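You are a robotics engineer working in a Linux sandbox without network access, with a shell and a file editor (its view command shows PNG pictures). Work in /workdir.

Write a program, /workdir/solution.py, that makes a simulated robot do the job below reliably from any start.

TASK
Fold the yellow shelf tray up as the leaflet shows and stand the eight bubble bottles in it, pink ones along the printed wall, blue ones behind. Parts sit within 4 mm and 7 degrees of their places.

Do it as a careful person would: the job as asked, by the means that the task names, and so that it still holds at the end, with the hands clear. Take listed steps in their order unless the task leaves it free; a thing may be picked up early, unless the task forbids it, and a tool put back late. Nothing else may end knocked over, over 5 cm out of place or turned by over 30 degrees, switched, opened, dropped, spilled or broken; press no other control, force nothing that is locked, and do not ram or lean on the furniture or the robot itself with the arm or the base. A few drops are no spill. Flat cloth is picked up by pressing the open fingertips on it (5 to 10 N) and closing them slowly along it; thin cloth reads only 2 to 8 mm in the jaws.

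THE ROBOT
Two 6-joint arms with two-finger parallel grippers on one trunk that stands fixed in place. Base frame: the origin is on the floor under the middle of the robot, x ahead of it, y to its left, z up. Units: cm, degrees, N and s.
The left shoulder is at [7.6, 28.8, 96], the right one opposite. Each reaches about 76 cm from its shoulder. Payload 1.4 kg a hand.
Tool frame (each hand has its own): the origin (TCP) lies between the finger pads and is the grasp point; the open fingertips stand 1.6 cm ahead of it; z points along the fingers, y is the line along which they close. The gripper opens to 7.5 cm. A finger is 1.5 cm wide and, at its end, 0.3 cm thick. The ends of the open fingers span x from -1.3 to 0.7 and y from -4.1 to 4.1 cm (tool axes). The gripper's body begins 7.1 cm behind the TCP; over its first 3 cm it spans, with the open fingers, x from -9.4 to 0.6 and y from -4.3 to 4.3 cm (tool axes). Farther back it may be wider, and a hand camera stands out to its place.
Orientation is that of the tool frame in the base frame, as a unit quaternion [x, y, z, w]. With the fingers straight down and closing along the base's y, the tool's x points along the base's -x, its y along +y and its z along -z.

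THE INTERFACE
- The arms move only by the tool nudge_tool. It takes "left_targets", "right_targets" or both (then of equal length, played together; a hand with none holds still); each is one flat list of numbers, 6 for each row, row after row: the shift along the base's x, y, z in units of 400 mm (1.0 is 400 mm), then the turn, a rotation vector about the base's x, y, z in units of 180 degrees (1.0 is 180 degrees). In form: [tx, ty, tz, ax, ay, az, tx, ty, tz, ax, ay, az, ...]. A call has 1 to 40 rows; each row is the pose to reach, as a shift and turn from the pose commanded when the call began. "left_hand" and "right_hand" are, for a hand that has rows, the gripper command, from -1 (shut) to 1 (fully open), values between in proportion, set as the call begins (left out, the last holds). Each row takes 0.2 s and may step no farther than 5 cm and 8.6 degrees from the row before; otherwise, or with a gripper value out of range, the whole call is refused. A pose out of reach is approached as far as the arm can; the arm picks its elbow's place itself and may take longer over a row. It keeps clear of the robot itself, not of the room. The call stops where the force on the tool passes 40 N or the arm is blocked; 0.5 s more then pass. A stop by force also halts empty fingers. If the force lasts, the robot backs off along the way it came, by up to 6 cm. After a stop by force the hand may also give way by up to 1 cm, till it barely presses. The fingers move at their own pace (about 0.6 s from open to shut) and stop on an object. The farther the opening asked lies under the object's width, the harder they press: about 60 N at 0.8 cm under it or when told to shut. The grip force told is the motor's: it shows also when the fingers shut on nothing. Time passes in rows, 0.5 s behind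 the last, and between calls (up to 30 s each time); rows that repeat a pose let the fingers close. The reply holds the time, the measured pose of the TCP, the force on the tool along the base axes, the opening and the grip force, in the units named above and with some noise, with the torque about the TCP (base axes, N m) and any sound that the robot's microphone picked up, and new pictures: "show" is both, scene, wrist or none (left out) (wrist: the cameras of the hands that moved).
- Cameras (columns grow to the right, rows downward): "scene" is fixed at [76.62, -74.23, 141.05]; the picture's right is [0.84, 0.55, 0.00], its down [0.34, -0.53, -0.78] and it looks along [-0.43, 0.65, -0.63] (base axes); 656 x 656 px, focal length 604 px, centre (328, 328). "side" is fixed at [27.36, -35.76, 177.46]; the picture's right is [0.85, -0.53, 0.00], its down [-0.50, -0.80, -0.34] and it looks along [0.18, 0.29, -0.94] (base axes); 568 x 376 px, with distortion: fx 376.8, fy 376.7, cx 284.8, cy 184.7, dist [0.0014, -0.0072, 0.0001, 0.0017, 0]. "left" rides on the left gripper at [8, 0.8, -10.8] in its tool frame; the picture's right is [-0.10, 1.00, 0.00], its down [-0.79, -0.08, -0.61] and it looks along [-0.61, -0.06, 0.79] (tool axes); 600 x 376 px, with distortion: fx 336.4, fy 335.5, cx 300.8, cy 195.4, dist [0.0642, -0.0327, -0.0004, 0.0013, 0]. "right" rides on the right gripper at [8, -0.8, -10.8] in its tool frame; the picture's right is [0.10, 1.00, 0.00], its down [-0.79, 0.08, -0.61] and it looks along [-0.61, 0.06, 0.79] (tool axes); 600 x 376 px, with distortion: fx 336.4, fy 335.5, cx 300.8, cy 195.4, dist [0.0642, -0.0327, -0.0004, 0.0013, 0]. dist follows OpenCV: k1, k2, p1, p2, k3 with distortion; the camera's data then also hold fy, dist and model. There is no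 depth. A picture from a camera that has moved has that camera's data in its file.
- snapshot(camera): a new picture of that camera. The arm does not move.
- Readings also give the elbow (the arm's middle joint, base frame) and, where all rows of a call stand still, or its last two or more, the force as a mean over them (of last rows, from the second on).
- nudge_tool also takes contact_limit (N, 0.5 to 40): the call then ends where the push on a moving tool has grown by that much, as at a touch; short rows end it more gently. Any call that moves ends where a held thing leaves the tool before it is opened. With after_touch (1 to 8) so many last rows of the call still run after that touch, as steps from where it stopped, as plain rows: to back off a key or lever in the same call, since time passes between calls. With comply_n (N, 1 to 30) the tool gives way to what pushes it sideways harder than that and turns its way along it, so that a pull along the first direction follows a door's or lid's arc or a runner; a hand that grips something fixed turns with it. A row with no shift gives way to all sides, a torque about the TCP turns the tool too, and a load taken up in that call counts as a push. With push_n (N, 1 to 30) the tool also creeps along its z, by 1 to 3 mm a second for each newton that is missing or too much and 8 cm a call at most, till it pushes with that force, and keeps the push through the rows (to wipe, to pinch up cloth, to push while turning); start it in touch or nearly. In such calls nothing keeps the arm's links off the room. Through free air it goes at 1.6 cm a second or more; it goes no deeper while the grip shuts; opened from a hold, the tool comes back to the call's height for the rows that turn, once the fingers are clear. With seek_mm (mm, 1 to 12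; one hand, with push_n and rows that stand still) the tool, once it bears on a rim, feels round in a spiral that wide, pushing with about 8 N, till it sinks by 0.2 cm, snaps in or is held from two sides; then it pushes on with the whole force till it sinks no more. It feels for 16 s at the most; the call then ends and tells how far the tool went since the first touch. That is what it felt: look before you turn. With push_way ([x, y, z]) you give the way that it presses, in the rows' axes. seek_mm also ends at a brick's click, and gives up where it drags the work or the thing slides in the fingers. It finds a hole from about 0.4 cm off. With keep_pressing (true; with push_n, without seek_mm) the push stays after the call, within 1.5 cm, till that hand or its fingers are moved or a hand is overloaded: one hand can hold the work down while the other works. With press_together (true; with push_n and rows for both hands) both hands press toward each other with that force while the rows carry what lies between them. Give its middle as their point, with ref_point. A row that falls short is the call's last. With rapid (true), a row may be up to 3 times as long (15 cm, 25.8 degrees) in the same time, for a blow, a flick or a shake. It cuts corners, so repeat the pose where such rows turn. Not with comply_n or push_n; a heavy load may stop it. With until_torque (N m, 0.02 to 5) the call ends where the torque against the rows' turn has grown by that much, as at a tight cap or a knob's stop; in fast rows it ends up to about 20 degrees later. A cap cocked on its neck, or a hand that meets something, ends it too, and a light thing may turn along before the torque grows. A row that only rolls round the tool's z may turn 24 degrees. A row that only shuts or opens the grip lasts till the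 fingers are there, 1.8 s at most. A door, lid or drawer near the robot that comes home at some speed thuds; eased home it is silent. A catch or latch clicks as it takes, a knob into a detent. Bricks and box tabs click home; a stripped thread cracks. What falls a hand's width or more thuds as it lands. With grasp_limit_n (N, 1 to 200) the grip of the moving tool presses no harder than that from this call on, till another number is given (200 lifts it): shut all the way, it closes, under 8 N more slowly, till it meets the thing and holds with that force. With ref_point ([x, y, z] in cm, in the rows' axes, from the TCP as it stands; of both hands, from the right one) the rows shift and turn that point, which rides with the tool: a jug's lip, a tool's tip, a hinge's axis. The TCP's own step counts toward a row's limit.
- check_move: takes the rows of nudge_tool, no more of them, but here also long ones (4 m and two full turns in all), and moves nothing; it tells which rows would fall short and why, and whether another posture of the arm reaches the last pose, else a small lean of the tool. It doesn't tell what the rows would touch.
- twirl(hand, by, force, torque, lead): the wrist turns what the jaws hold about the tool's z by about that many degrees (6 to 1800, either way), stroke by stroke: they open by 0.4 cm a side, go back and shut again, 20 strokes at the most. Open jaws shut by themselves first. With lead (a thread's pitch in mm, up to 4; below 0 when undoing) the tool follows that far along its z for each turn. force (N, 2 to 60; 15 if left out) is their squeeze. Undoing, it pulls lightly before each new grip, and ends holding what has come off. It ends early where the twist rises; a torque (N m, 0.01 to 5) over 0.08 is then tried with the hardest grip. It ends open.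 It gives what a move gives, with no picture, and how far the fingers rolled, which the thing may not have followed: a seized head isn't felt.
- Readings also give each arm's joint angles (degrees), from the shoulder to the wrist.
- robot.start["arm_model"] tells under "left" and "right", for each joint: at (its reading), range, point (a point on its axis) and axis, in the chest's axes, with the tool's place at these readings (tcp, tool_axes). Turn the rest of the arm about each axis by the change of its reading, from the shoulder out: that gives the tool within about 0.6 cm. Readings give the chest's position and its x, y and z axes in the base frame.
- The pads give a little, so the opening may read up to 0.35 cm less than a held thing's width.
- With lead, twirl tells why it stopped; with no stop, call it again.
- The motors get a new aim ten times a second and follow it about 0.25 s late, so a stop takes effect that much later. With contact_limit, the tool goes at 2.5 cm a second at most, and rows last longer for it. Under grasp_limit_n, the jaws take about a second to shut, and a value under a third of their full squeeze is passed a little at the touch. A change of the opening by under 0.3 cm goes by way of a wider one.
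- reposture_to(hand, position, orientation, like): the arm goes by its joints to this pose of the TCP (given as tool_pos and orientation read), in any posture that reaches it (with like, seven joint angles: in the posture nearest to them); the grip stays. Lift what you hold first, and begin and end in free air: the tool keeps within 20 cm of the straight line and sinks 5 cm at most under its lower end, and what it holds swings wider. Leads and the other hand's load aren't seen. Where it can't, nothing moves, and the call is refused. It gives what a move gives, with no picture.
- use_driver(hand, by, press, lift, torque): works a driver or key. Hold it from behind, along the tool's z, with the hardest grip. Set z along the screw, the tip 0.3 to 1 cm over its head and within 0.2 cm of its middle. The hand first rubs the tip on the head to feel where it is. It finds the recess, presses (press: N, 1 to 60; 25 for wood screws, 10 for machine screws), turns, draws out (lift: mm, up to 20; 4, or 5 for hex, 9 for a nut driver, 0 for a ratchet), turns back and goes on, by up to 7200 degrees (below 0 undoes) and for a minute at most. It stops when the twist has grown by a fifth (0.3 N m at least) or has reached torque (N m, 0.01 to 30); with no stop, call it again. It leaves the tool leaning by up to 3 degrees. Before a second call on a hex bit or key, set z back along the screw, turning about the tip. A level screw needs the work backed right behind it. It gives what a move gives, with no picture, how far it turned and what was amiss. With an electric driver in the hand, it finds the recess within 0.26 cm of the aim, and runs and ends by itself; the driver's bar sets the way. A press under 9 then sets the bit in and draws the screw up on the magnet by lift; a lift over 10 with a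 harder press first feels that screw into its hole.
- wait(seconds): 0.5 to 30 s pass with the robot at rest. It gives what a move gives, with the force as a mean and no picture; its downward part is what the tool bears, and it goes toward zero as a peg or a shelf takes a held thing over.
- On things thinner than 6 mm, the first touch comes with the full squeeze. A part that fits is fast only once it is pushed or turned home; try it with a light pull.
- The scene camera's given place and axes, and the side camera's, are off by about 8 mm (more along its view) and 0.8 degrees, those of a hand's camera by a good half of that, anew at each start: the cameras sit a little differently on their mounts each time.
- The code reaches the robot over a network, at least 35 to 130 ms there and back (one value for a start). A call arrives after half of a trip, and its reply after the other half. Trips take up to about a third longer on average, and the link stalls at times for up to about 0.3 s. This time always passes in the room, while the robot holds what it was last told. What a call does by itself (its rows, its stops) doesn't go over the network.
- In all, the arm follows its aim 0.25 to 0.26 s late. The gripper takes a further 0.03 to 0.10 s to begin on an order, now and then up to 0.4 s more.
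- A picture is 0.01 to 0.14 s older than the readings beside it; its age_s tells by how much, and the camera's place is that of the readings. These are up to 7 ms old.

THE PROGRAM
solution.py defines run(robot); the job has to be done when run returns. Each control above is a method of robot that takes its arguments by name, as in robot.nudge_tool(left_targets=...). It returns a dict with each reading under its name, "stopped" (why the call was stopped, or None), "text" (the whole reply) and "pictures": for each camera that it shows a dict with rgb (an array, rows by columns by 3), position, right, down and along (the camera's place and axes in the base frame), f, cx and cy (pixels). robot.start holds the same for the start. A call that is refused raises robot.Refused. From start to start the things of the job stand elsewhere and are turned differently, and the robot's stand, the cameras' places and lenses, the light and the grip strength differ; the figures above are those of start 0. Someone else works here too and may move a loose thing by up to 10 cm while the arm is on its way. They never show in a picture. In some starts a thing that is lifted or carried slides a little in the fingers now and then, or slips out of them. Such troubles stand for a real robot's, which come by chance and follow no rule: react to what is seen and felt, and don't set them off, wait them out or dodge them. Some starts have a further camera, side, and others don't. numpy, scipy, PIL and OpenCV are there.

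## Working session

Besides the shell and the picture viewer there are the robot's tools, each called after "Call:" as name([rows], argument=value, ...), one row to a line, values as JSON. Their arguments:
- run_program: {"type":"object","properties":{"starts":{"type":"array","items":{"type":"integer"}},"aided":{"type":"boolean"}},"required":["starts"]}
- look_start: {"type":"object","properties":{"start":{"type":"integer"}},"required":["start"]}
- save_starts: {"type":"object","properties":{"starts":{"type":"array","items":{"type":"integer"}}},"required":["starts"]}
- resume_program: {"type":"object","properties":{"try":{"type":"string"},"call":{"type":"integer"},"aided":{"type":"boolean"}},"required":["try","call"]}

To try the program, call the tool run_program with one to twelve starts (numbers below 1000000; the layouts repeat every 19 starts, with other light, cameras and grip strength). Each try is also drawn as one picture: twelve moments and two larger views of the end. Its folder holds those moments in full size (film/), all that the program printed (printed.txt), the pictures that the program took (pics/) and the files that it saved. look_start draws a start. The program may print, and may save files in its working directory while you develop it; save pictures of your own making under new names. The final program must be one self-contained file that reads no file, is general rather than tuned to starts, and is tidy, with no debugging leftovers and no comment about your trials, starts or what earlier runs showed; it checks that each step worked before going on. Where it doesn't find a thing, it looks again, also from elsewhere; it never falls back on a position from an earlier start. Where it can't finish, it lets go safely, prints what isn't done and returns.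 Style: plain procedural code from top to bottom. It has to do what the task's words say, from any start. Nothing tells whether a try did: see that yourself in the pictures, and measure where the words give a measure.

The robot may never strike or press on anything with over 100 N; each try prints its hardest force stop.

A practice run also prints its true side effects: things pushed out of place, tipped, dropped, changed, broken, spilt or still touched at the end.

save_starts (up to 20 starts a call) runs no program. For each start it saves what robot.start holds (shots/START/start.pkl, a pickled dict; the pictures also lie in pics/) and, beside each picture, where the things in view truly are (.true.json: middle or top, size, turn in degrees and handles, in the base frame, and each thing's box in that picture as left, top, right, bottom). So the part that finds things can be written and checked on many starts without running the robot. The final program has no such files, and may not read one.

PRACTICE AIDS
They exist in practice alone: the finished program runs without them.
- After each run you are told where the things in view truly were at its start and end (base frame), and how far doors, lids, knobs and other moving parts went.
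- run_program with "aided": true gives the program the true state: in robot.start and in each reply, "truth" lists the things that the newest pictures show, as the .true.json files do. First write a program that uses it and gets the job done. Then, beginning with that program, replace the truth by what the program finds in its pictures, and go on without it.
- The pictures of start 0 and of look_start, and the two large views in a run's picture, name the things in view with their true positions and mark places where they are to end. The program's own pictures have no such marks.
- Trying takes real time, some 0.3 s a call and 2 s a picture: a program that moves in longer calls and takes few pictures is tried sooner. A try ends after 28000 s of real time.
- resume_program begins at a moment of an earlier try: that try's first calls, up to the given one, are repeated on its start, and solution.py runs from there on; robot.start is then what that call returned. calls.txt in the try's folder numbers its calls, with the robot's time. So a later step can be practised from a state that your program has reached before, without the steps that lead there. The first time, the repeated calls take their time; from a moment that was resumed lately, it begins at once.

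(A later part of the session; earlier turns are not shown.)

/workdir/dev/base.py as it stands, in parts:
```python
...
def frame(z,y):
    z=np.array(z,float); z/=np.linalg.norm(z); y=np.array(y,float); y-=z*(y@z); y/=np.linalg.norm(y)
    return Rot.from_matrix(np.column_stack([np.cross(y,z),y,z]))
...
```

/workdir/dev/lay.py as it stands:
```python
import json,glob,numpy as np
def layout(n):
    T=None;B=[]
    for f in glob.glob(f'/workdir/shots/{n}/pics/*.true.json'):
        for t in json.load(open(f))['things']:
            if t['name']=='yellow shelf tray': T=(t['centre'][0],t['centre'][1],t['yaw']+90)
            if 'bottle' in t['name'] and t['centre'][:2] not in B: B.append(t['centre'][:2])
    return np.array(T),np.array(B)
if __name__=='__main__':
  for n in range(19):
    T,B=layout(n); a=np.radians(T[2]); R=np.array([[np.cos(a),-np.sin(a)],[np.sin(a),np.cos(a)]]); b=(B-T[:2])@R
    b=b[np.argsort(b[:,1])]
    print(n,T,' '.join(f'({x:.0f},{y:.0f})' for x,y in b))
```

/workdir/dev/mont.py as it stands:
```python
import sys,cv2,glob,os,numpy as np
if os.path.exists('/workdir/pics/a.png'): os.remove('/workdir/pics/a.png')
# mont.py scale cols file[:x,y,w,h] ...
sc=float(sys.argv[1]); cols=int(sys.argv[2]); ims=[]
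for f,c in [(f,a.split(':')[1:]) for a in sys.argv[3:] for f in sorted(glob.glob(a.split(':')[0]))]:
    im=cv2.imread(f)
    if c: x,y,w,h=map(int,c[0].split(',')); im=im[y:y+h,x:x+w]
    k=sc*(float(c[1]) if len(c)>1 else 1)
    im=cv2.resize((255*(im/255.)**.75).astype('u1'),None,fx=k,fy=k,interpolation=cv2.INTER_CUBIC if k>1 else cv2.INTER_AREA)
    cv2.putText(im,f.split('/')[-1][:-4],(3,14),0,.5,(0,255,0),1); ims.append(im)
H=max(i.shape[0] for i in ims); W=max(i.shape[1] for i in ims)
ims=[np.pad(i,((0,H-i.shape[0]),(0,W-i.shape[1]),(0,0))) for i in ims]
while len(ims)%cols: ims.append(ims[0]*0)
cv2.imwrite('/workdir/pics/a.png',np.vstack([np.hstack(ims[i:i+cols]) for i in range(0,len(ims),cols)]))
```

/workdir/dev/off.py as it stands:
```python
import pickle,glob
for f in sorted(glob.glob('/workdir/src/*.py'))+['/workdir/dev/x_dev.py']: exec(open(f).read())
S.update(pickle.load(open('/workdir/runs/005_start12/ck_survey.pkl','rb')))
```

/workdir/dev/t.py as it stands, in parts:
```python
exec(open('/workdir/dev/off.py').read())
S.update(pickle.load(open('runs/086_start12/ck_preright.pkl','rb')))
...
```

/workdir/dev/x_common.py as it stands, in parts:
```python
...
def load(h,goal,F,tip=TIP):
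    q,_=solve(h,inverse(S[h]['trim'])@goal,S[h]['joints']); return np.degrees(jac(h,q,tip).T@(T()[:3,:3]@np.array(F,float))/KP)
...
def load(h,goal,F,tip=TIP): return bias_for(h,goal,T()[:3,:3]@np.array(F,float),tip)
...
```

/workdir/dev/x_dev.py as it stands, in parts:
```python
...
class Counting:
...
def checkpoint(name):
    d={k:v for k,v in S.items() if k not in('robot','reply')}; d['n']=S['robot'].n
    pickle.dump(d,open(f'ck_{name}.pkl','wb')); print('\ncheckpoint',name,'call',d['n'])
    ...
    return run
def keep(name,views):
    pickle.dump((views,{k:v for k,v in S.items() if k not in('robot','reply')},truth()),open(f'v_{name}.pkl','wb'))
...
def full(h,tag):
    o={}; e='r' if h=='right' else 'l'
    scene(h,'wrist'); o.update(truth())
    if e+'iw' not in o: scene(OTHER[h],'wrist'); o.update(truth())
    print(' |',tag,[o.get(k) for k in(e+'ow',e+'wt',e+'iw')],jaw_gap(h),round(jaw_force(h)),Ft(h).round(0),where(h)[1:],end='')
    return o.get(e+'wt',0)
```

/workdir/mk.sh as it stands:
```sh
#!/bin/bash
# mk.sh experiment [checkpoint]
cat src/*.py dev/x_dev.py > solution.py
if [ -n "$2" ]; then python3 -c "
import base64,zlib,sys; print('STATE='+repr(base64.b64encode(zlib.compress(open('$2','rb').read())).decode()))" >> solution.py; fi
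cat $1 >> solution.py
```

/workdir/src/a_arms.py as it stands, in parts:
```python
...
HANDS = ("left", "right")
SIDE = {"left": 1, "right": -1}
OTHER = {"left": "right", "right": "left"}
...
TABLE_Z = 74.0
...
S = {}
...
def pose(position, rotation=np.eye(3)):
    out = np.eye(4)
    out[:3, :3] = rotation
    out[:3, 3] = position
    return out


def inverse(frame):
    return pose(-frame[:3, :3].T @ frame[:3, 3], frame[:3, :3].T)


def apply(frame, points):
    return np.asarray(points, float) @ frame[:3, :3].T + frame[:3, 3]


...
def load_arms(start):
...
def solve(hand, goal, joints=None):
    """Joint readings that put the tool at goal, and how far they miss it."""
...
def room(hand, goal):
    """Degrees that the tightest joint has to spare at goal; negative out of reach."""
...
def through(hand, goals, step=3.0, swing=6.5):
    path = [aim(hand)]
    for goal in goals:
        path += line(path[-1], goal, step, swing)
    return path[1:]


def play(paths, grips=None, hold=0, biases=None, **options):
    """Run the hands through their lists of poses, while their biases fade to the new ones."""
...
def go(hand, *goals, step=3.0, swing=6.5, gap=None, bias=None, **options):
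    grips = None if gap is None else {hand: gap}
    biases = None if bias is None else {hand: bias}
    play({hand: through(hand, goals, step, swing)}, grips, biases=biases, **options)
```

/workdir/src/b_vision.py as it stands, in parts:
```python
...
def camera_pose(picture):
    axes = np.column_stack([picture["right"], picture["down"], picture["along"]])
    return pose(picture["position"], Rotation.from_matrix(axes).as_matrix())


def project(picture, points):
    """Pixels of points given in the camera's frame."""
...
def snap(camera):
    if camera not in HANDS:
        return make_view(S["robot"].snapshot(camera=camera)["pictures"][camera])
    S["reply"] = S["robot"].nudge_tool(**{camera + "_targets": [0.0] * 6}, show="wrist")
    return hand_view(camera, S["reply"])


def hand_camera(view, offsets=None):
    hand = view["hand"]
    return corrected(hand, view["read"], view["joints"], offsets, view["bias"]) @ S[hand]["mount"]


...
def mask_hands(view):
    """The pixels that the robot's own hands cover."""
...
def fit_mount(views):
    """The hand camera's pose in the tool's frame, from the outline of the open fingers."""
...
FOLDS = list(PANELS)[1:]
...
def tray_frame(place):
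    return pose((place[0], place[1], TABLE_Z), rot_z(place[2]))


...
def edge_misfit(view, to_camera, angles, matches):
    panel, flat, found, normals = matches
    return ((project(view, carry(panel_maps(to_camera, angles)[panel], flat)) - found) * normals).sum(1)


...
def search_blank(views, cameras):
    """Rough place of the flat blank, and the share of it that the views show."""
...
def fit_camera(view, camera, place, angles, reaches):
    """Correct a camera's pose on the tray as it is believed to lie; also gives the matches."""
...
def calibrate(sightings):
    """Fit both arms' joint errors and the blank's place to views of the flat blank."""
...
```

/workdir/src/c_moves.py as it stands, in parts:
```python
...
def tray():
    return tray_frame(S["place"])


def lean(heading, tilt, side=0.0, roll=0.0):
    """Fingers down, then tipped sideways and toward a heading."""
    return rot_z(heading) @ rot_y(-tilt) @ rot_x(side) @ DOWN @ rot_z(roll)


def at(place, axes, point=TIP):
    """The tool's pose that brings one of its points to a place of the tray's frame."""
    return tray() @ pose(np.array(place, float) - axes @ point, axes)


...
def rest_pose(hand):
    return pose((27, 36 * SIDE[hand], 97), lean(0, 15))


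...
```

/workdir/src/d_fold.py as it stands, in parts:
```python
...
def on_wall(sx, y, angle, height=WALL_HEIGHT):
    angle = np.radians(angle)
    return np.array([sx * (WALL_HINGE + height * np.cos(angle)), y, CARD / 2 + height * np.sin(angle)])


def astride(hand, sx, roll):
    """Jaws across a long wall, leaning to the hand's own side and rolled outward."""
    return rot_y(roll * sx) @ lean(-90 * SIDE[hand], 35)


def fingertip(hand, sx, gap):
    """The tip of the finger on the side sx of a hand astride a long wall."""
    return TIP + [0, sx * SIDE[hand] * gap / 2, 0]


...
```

```bash
cd /workdir && python3 - <<'E'
import sys; sys.path.insert(0,'dev')
from lay import *
import cv2,pickle
for n in range(19):
    T,B=layout(n); B=B[np.argsort(B[:,1])]
    st=pickle.load(open(f'shots/{n}/start.pkl','rb'))
    print(n,T,' '.join(f'({x:.0f},{y:.0f})' for x,y in B), list(st['pictures']))
print(open('shots/0/pics/000_scene.true.json').read()[:1800])
E
python3 dev/mont.py 0.5 5 'shots/[0-9]/pics/000_scene.png' 'shots/1[0-8]/pics/000_scene.png'
```

```text
0 [ 44.   -1.8 -18. ] (59,-43) (37,-39) (43,-30) (57,-29) (64,22) (50,22) (41,26) (44,34) ['scene', 'right', 'left', 'side']
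1 [ 44.5  -2.1 -19. ] (42,-44) (37,-37) (47,-34) (60,-33) (36,18) (54,26) (64,31) (41,33) ['scene', 'right', 'left', 'side']
2 [ 36.9   9.8 -11. ] (26,-34) (34,-33) (28,-24) (43,-21) (25,26) (48,27) (44,40) (27,48) ['scene', 'right', 'left', 'side']
3 [48.2 -2.2 13. ] (55,-50) (42,-45) (38,-37) (58,-28) (36,14) (43,24) (64,28) (38,32) ['scene', 'right', 'left', 'side']
4 [48.9  7.8 25. ] (45,-38) (58,-32) (52,-23) (40,-20) (59,30) (37,36) (62,38) (41,49) ['scene', 'right', 'left', 'side']
5 [31.8  4.7 -9. ] (23,-42) (50,-38) (28,-31) (36,-28) (20,19) (42,30) (29,33) (48,39) ['scene', 'right', 'left', 'side']
6 [41.6 -8.6 -4. ] (32,-44) (44,-44) (46,-34) (31,-30) (43,23) (34,24) (57,25) (32,32) ['scene', 'right', 'left', 'side']
7 [37.9 13.  24. ] (49,-33) (29,-28) (33,-17) (45,-17) (27,36) (30,42) (47,42) (35,52) ['scene', 'right', 'left', 'side']
8 [46.4  6.6 31. ] (49,-38) (39,-37) (32,-22) (50,-22) (55,24) (33,32) (46,32) (38,44) ['scene', 'right', 'left', 'side']
9 [48.9  0.3 14. ] (48,-37) (41,-37) (62,-27) (42,-23) (35,29) (61,34) (39,36) (63,43) ['scene', 'right', 'left', 'side']
10 [49.1  4.1  4. ] (56,-45) (36,-42) (52,-32) (42,-31) (55,23) (37,25) (39,35) (62,42) ['scene', 'right', 'left', 'side']
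11 [ 43.7  -1.5 -15. ] (38,-47) (57,-40) (32,-34) (57,-29) (33,19) (42,22) (45,28) (31,30) ['scene', 'right', 'left', 'side']
12 [41.3  5.9 -6. ] (36,-37) (58,-32) (44,-26) (33,-22) (38,32) (31,37) (32,44) (57,45) ['scene', 'right', 'left', 'side']
13 [36.8  2.6 -7. ] (31,-37) (40,-32) (24,-31) (23,-22) (31,28) (22,28) (44,31) (25,42) ['scene', 'right', 'left', 'side']
14 [36.7  7.4 12. ] (31,-33) (35,-21) (27,-20) (49,-18) (52,30) (33,35) (28,42) (53,49) ['scene', 'right', 'left', 'side']
15 [50.7 -2.4 -7. ] (37,-46) (53,-43) (37,-33) (53,-32) (36,20) (53,24) (63,26) (40,32) ['scene', 'right', 'left', 'side']
16 [ 36.7  -2.9 -24. ] (40,-44) (32,-44) (33,-31) (44,-30) (48,18) (31,24) (39,31) (33,38) ['scene', 'right', 'left', 'side']
17 [ 51.9 -10.3   1. ] (46,-53) (63,-47) (42,-38) (49,-38) (61,14) (43,20) (45,27) (38,32) ['scene', 'right', 'left', 'side']
18 [ 37.7 -10.1  21. ] (32,-53) (44,-41) (36,-40) (58,-34) (50,17) (38,20) (33,30) (48,31) ['scene', 'right', 'left', 'side']
{"time_s": 0.0, "things": [{"name": "yellow shelf tray", "centre": [44.0, -1.8, 74.1], "size": [21.0, 10.9, 0.3], "yaw": -108.0, "tilt": 0, "foot_top_z": [74.0, 74.3], "box": [326, 312, 460, 396]}, {"name": "small bubble bottle", "centre": [41.3, 25.5, 79.9], "size": [4.3, 4.3, 11.8], "yaw": 4.0, "tilt": 0, "foot_top_z": [74.0, 85.8], "box": [435, 217, 462, 278]}, {"name": "small bubble bottle", "centre": [42.9, -30.2, 79.9], "size": [4.3, 4.3, 11.8], "yaw": 167.0, "tilt": 0, "foot_top_z": [74.0, 85.8], "box": [274, 391, 307, 469]}, {"name": "small bubble bottle", "centre": [44.5, 34.3, 79.9], "size": [4.3, 4.3, 11.8], "yaw": 35.0, "tilt": 0, "foot_top_z": [74.0, 85.8], "box": [467, 203, 495, 261]}, {"name": "small bubble bottle", "centre": [36.6, -38.7, 79.9], "size": [4.3, 4.3, 11.8], "yaw":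 72.0, "tilt": 0, "foot_top_z": [74.0, 85.8], "box": [193, 411, 232, 492]}, {"name": "small bubble bottle", "centre": [56.8, -29.0, 79.9], "size": [4.3, 4.3, 11.8], "yaw": 7.0, "tilt": 0, "foot_top_z": [74.0, 85.8], "box": [367, 429, 405, 511]}, {"name": "small bubble bottle", "centre": [49.6, 22.2, 79.9], "size": [4.3, 4.3, 11.8], "yaw": -28.0, "tilt": 0, "foot_top_z": [74.0, 85.8], "box": [467, 236, 497, 299]}, {"name": "small bubble bottle", "centre": [58.8, -42.8, 79.9], "size": [4.3, 4.3, 11.8], "yaw": 13.0, "tilt": 0, "foot_top_z": [74.0, 85.8], "box": [321, 520, 362, 608]}, {"name": "small bubble bottle", "centre": [63.6, 21.7, 79.9], "size": [4.3, 4.3, 11.8], "yaw": 69.0, "tilt": 0, "foot_top_z": [74.0, 85.8], "box": [538, 260, 575, 326]}, {"name": "yellow shelf tray front wall", "centre": [36.5, 0.7, 74.1], "moves": "turns", "axis": [0.31, 0.95, 0.0], "pivot": [38.8, -0.1, 74.1], "now": -0.0, "shut_open": [90.0, 0.0], "box": [309, 300, 413, 358]}, {"name": "yellow shelf tr
```

View /workdir/pics/a.png

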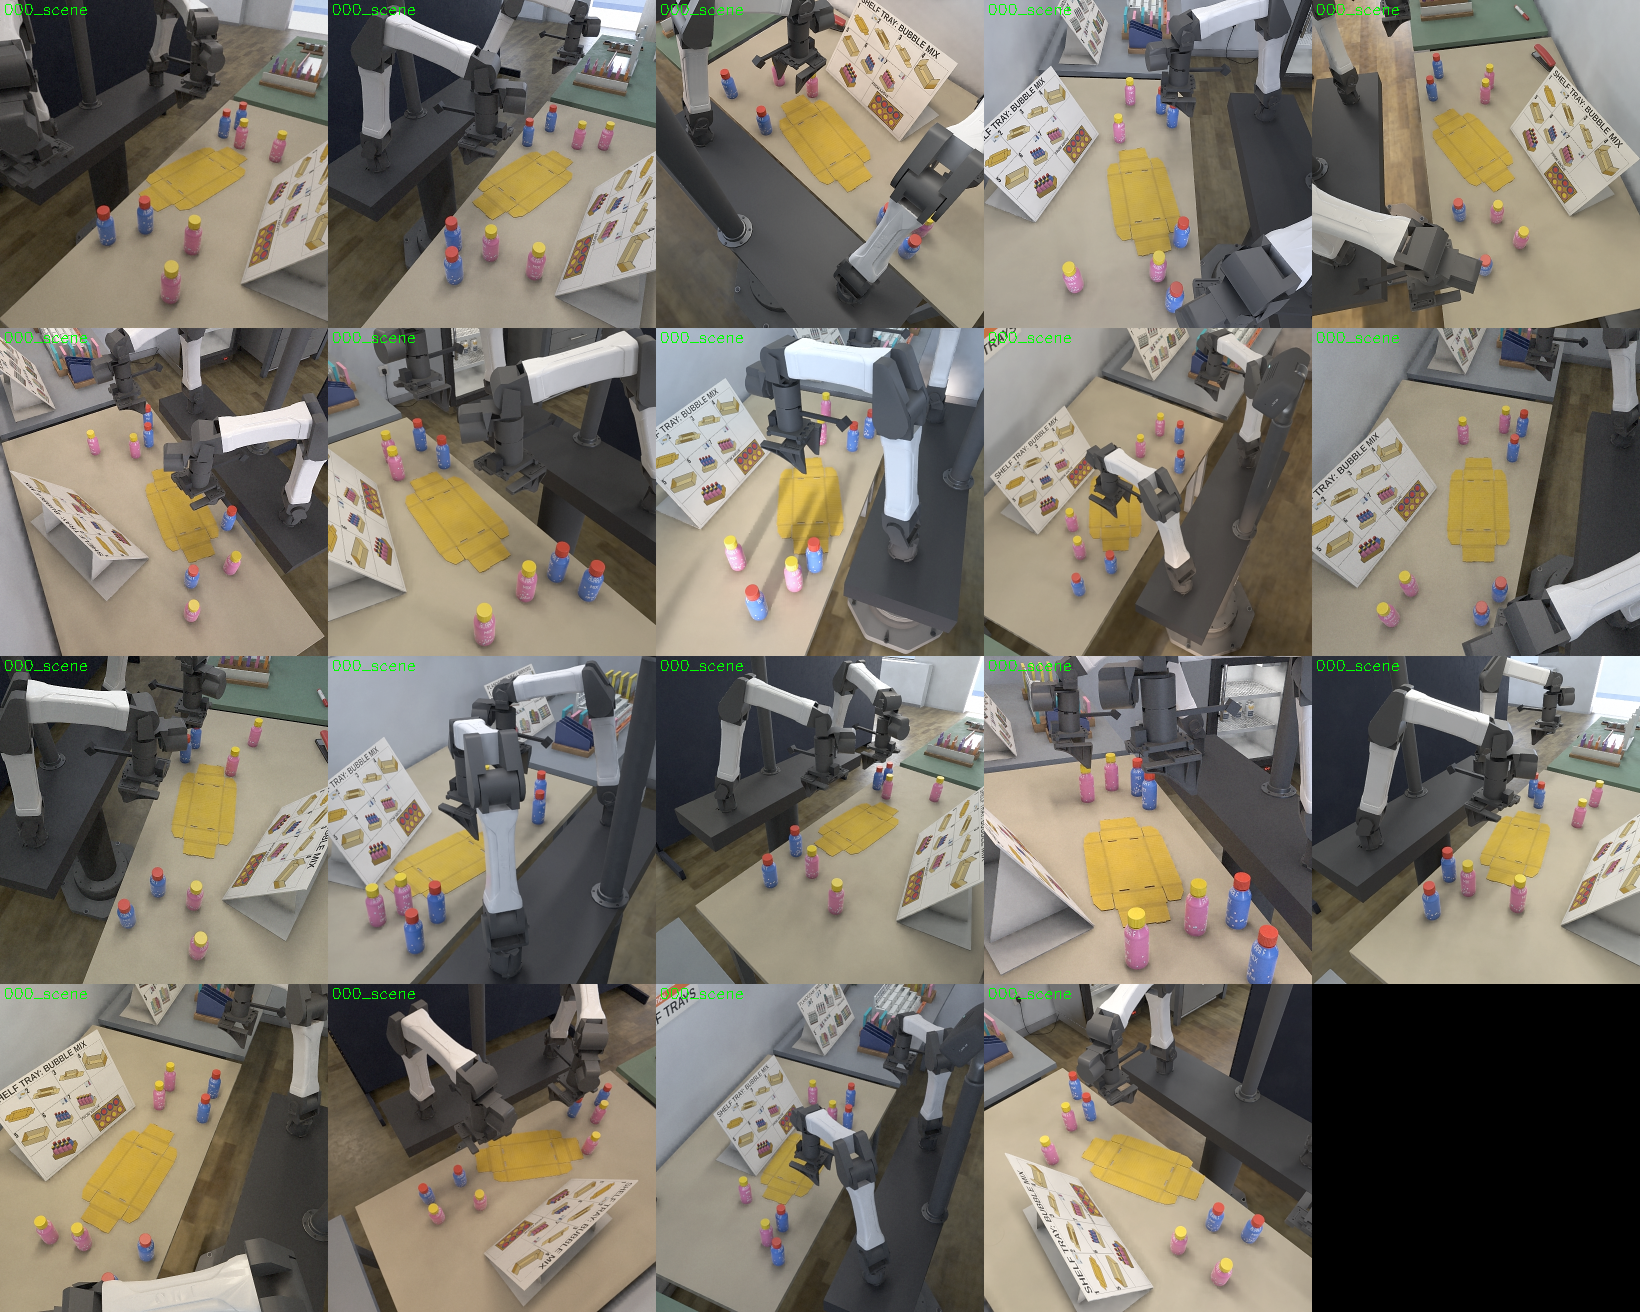

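```bash
cd /workdir && cat > dev/top.py <<'E'
import sys; exec(open('/workdir/dev/off.py').read())
def rect(p,xs,ys,z=TABLE_Z):
    g=np.stack([*np.meshgrid(xs,ys,indexing='ij'),np.full((len(xs),len(ys)),z)],-1)
    px=project(p,apply(inverse(camera_pose(p)),g)).astype('f4')
    return cv2.remap(p['rgb'],px[...,0],px[...,1],cv2.INTER_LINEAR)
xs=np.arange(85,10,-1/3.); ys=np.arange(68,-68,-1/3.); ims=[]
for n in range(19):
    st=pickle.load(open(f'shots/{n}/start.pkl','rb')); im=rect(st['pictures'][sys.argv[1]],xs,ys)[...,::-1].copy()
    for x in range(20,85,10):
        for y in range(-60,61,10): cv2.circle(im,(int((68-y)*3),int((85-x)*3)),2 if (x,y)==(40,0) else 1,(0,0,255) if (x,y)==(40,0) else (0,90,0),-1)
    cv2.putText(im,str(n),(3,16),0,.6,(0,255,0),2); ims.append(im)
ims.append(ims[0]*0)
cv2.imwrite('pics/a.png',np.vstack([np.hstack(ims[i:i+4]) for i in range(0,20,4)]))
E
python3 dev/top.py side
```

```text
(no output)
```

View /workdir/pics/a.png

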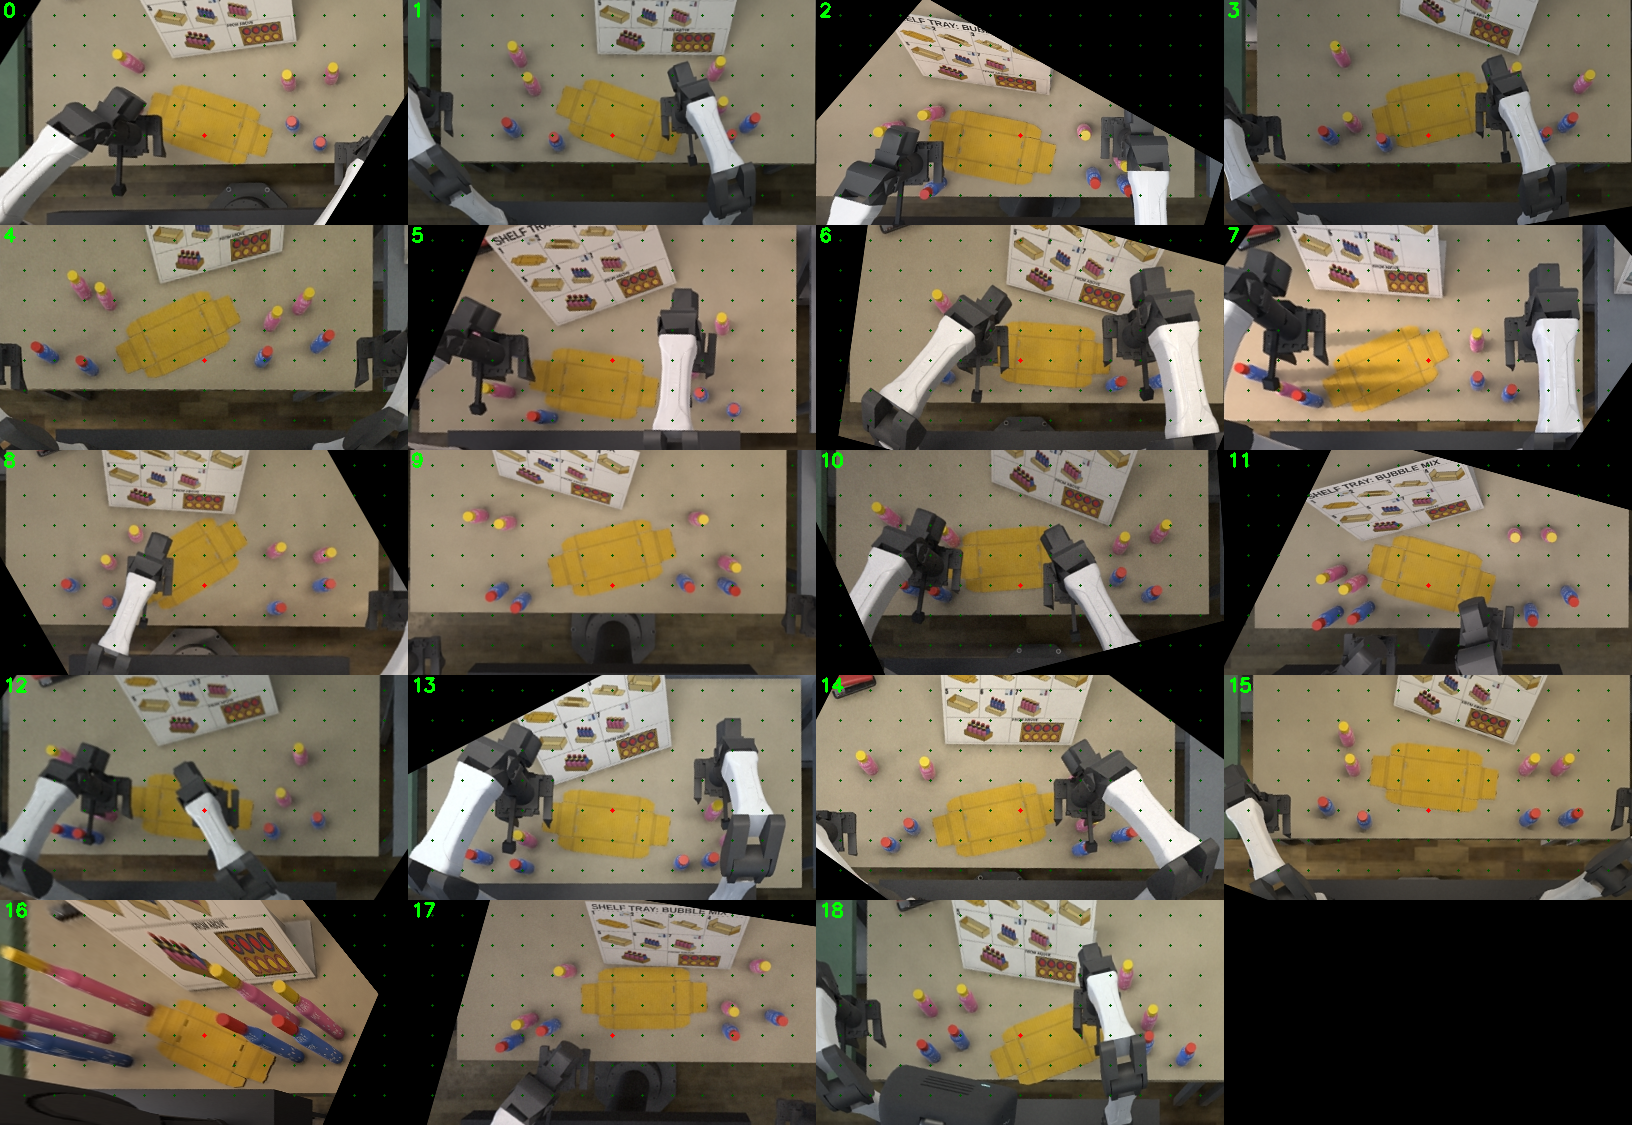

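```bash
cd /workdir && cat > dev/reach.py <<'E'
exec(open('/workdir/dev/off.py').read())
import sys,time; sys.path.insert(0,'dev'); from lay import layout
for h in HANDS: S[h]['offsets']=np.array([0,0,0,0,0,0,1.])
print(S['left']['range'].T, S['left']['points'])
for x,y,z,hd,t in ((30,16,100,-20,-5),(29,32,100,0,-15),(30,42,100,30,-10),(27,36,97,0,15),(28,30,103,0,-15),(28,30,106,0,-15),(34,10,100,-25,0)):
    g=pose((x,y,z),lean(hd,t)); print((x,y,z,hd,t),round(room('left',g),1),solve('left',g)[0].round())
def first(hand,sx):
    y=5.5*SIDE[hand]; o=OTHER[hand]
    r=[room(o,at((0,0,.3),lean(0,7+8*sx,25*SIDE[hand]))),room(o,at((0,0,9),lean(0,7+8*sx,25*SIDE[hand])))]
    r+=[room(hand,at((sx*11,y,0),astride(hand,sx,10),fingertip(hand,sx,7.2))),room(hand,at((sx*4.5,y,.2),astride(hand,sx,-21),fingertip(hand,-sx,6))),room(hand,at((sx*8,y,8),astride(hand,sx,5))),room(hand,at(on_wall(sx,y,90,2),astride(hand,sx,0)))]
    return min(r[:2]),min(r[2:])
t0=time.time()
for n in range(19):
    S['place']=layout(n)[0]
    print(n,S['place'],' '.join(f"{h[0]}{'fb'[sx>0]}:%.0f/%.0f"%first(h,sx) for sx in (-1,1) for h in HANDS))
print(time.time()-t0)
E
python3 dev/reach.py
```

```text
[[-148.  -88.    2.  -88.    2. -118.]
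 [ 173.  118.  175.   88.  178.  118.]] [[  5.99  30.02  91.91]
 [  7.89  29.4   96.  ]
 [ 14.82  27.15 121.37]
 [ 38.73  19.41 119.24]
 [ 42.54  18.18 111.87]
 [ 38.81  19.41 108.31]]
(30, 16, 100, -20, -5) 1.9 [28. 16. 83. 86. 89.  8.]
(29, 32, 100, 0, -15) -2.5 [-4. 14. 89. 88. 91. -3.]
(30, 42, 100, 30, -10) -1.4 [-27.  18.  82.  88.  90.   3.]
(27, 36, 97, 0, 15) 26.5 [-16. -16. 120.  62.  86. -15.]
(28, 30, 103, 0, -15) -6.6 [ 0. 12. 83. 88. 90.  0.]
(28, 30, 106, 0, -15) -12.5 [ 0. 15. 69. 88. 90.  0.]
(34, 10, 100, -25, 0) 1.5 [34. 27. 67. 86. 90.  9.]
0 [ 44.   -1.8 -18. ] lf:51/21 rf:13/40 lb:68/-3 rb:49/52
1 [ 44.5  -2.1 -19. ] lf:51/18 rf:-0/41 lb:68/-4 rb:47/52
2 [ 36.9   9.8 -11. ] lf:52/27 rf:41/50 lb:63/27 rb:55/57
3 [48.2 -2.2 13. ] lf:-0/49 rf:36/17 lb:46/31 rb:59/-4
4 [48.9  7.8 25. ] lf:-7/43 rf:48/-6 lb:-1/48 rb:66/-11
5 [31.8  4.7 -9. ] lf:61/18 rf:51/31 lb:56/41 rb:47/44
6 [41.6 -8.6 -4. ] lf:45/48 rf:31/30 lb:61/9 rb:57/36
7 [37.9 13.  24. ] lf:-2/13 rf:54/25 lb:46/32 rb:40/-5
8 [46.4  6.6 31. ] lf:-5/40 rf:56/-9 lb:11/54 rb:65/-9
9 [48.9  0.3 14. ] lf:-2/49 rf:37/13 lb:42/33 rb:60/-6
10 [49.1  4.1  4. ] lf:-2/40 rf:28/30 lb:43/-2 rb:56/-4
11 [ 43.7  -1.5 -15. ] lf:49/26 rf:20/40 lb:68/-2 rb:52/49
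12 [41.3  5.9 -6. ] lf:44/36 rf:38/48 lb:63/25 rb:62/43
13 [36.8  2.6 -7. ] lf:54/29 rf:45/34 lb:63/36 rb:61/53
14 [36.7  7.4 12. ] lf:37/18 rf:57/45 lb:61/39 rb:47/28
15 [50.7 -2.4 -7. ] lf:24/19 rf:-3/42 lb:54/-6 rb:36/-1
16 [ 36.7  -2.9 -24. ] lf:59/30 rf:29/27 lb:49/10 rb:56/38
17 [ 51.9 -10.3   1. ] lf:11/22 rf:-5/21 lb:48/-7 rb:-1/-4
18 [ 37.7 -10.1  21. ] lf:33/55 rf:52/16 lb:56/62 rb:53/14
0.8261191844940186
```

```bash
cd /workdir && cat > src/d0_survey.py <<'E'


# ---------------------------------------------------------------- survey

def azimuth(hand, point):
    dx, dy = np.asarray(point)[:2] - S[hand]["points"][0, :2]
    return np.degrees(np.arctan2(dy, dx))


def overview(hand):
    """Pictures of the hand's half of the table."""
    views = []
    for x, y, heading in ((24, 34, 0), (35, 44, -55), (31, 10, -10), (36, 18, 70)):
        go(hand, pose((x, y * SIDE[hand], 98), lean(heading * SIDE[hand], 0)), step=4.5, swing=8, hold=1, gap=7.5)
        views.append(snap(hand))
    go(hand, rest_pose(hand), step=4.5, swing=8)
    return views


def sight_blank(hand):
    """Close views of the flat blank, each with the camera's pose in the tray's frame."""
    flat, side, sightings, correction = dict.fromkeys(FOLDS, 0.0), SIDE[hand], [], None
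    for place, tilt, roll in (((3, 0, 17), 12, 0), ((2, 2 * side, 10), 15, -45 * side), ((0, 0, 9), 25, 30 * side),
                              ((0, 2 * side, 16), 15, 0)):
        heading = azimuth(hand, apply(tray(), place)) - S["place"][2]
        while room(hand, at(place, lean(heading, tilt, roll=roll))) < 4 and tilt < 45:
            tilt += 3
        go(hand, at(place, lean(heading, tilt, roll=roll)), step=4.5, swing=8, hold=1)
        view = snap(hand)
        view["covered"], camera = mask_hands(view), hand_camera(view)
        if correction is None:
            correction = tray() @ inverse(tray_frame(search_blank([view], [camera])[0]))
        fitted, matches = fit_camera(view, correction @ camera, S["place"], flat, (25, 15, 8, 4, 3))
        agreeing = (np.abs(edge_misfit(view, inverse(fitted) @ tray(), flat, matches)) < 1.5).sum()
        print(agreeing, len(matches[0]), end='; ')
        sightings.append((view, inverse(tray()) @ fitted))
    go(hand, rest_pose(hand), step=4.5, swing=8)
    return sightings


def survey():
    play({hand: through(hand, [rest_pose(hand)], 4.5, 8) for hand in HANDS}, dict.fromkeys(HANDS, 7.5))
    views = {hand: overview(hand) for hand in HANDS}
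    for hand in HANDS:
        S[hand]["mount"], count = fit_mount(views[hand])
        print(hand, S[hand]["mount"][:3, 3], count)
    views = views["left"] + views["right"]
    S["place"], score = search_blank(views, [hand_camera(view) for view in views])
    print(S["place"], score)
    sightings = sight_blank("left") + sight_blank("right")
    print('rms', calibrate(sightings), S["place"], S['left']['offsets'], S['right']['offsets'])
    return views + [view for view, _ in sightings]
E
git -C /workdir status 2>/dev/null | head -1
sed -i 's/def keep(name,views):/def keep(name,views):\n    views=[{k:v for k,v in w.items() if k not in("light","yellow","card","covered")} for w in views]/' dev/x_dev.py
cat > dev/e40.py <<'E'
@guard
def run(robot):
    S['robot']=Counting(robot); S['reply']=robot.start; S['clicks']=0; load_arms(robot.start)
    views=survey(); keep('survey',views+[snap('scene')]); checkpoint('survey')
E
./mk.sh dev/e40.py; ls src
```

```text
a_arms.py
b_vision.py
c_moves.py
d0_survey.py
d_fold.py
e_ends.py
```

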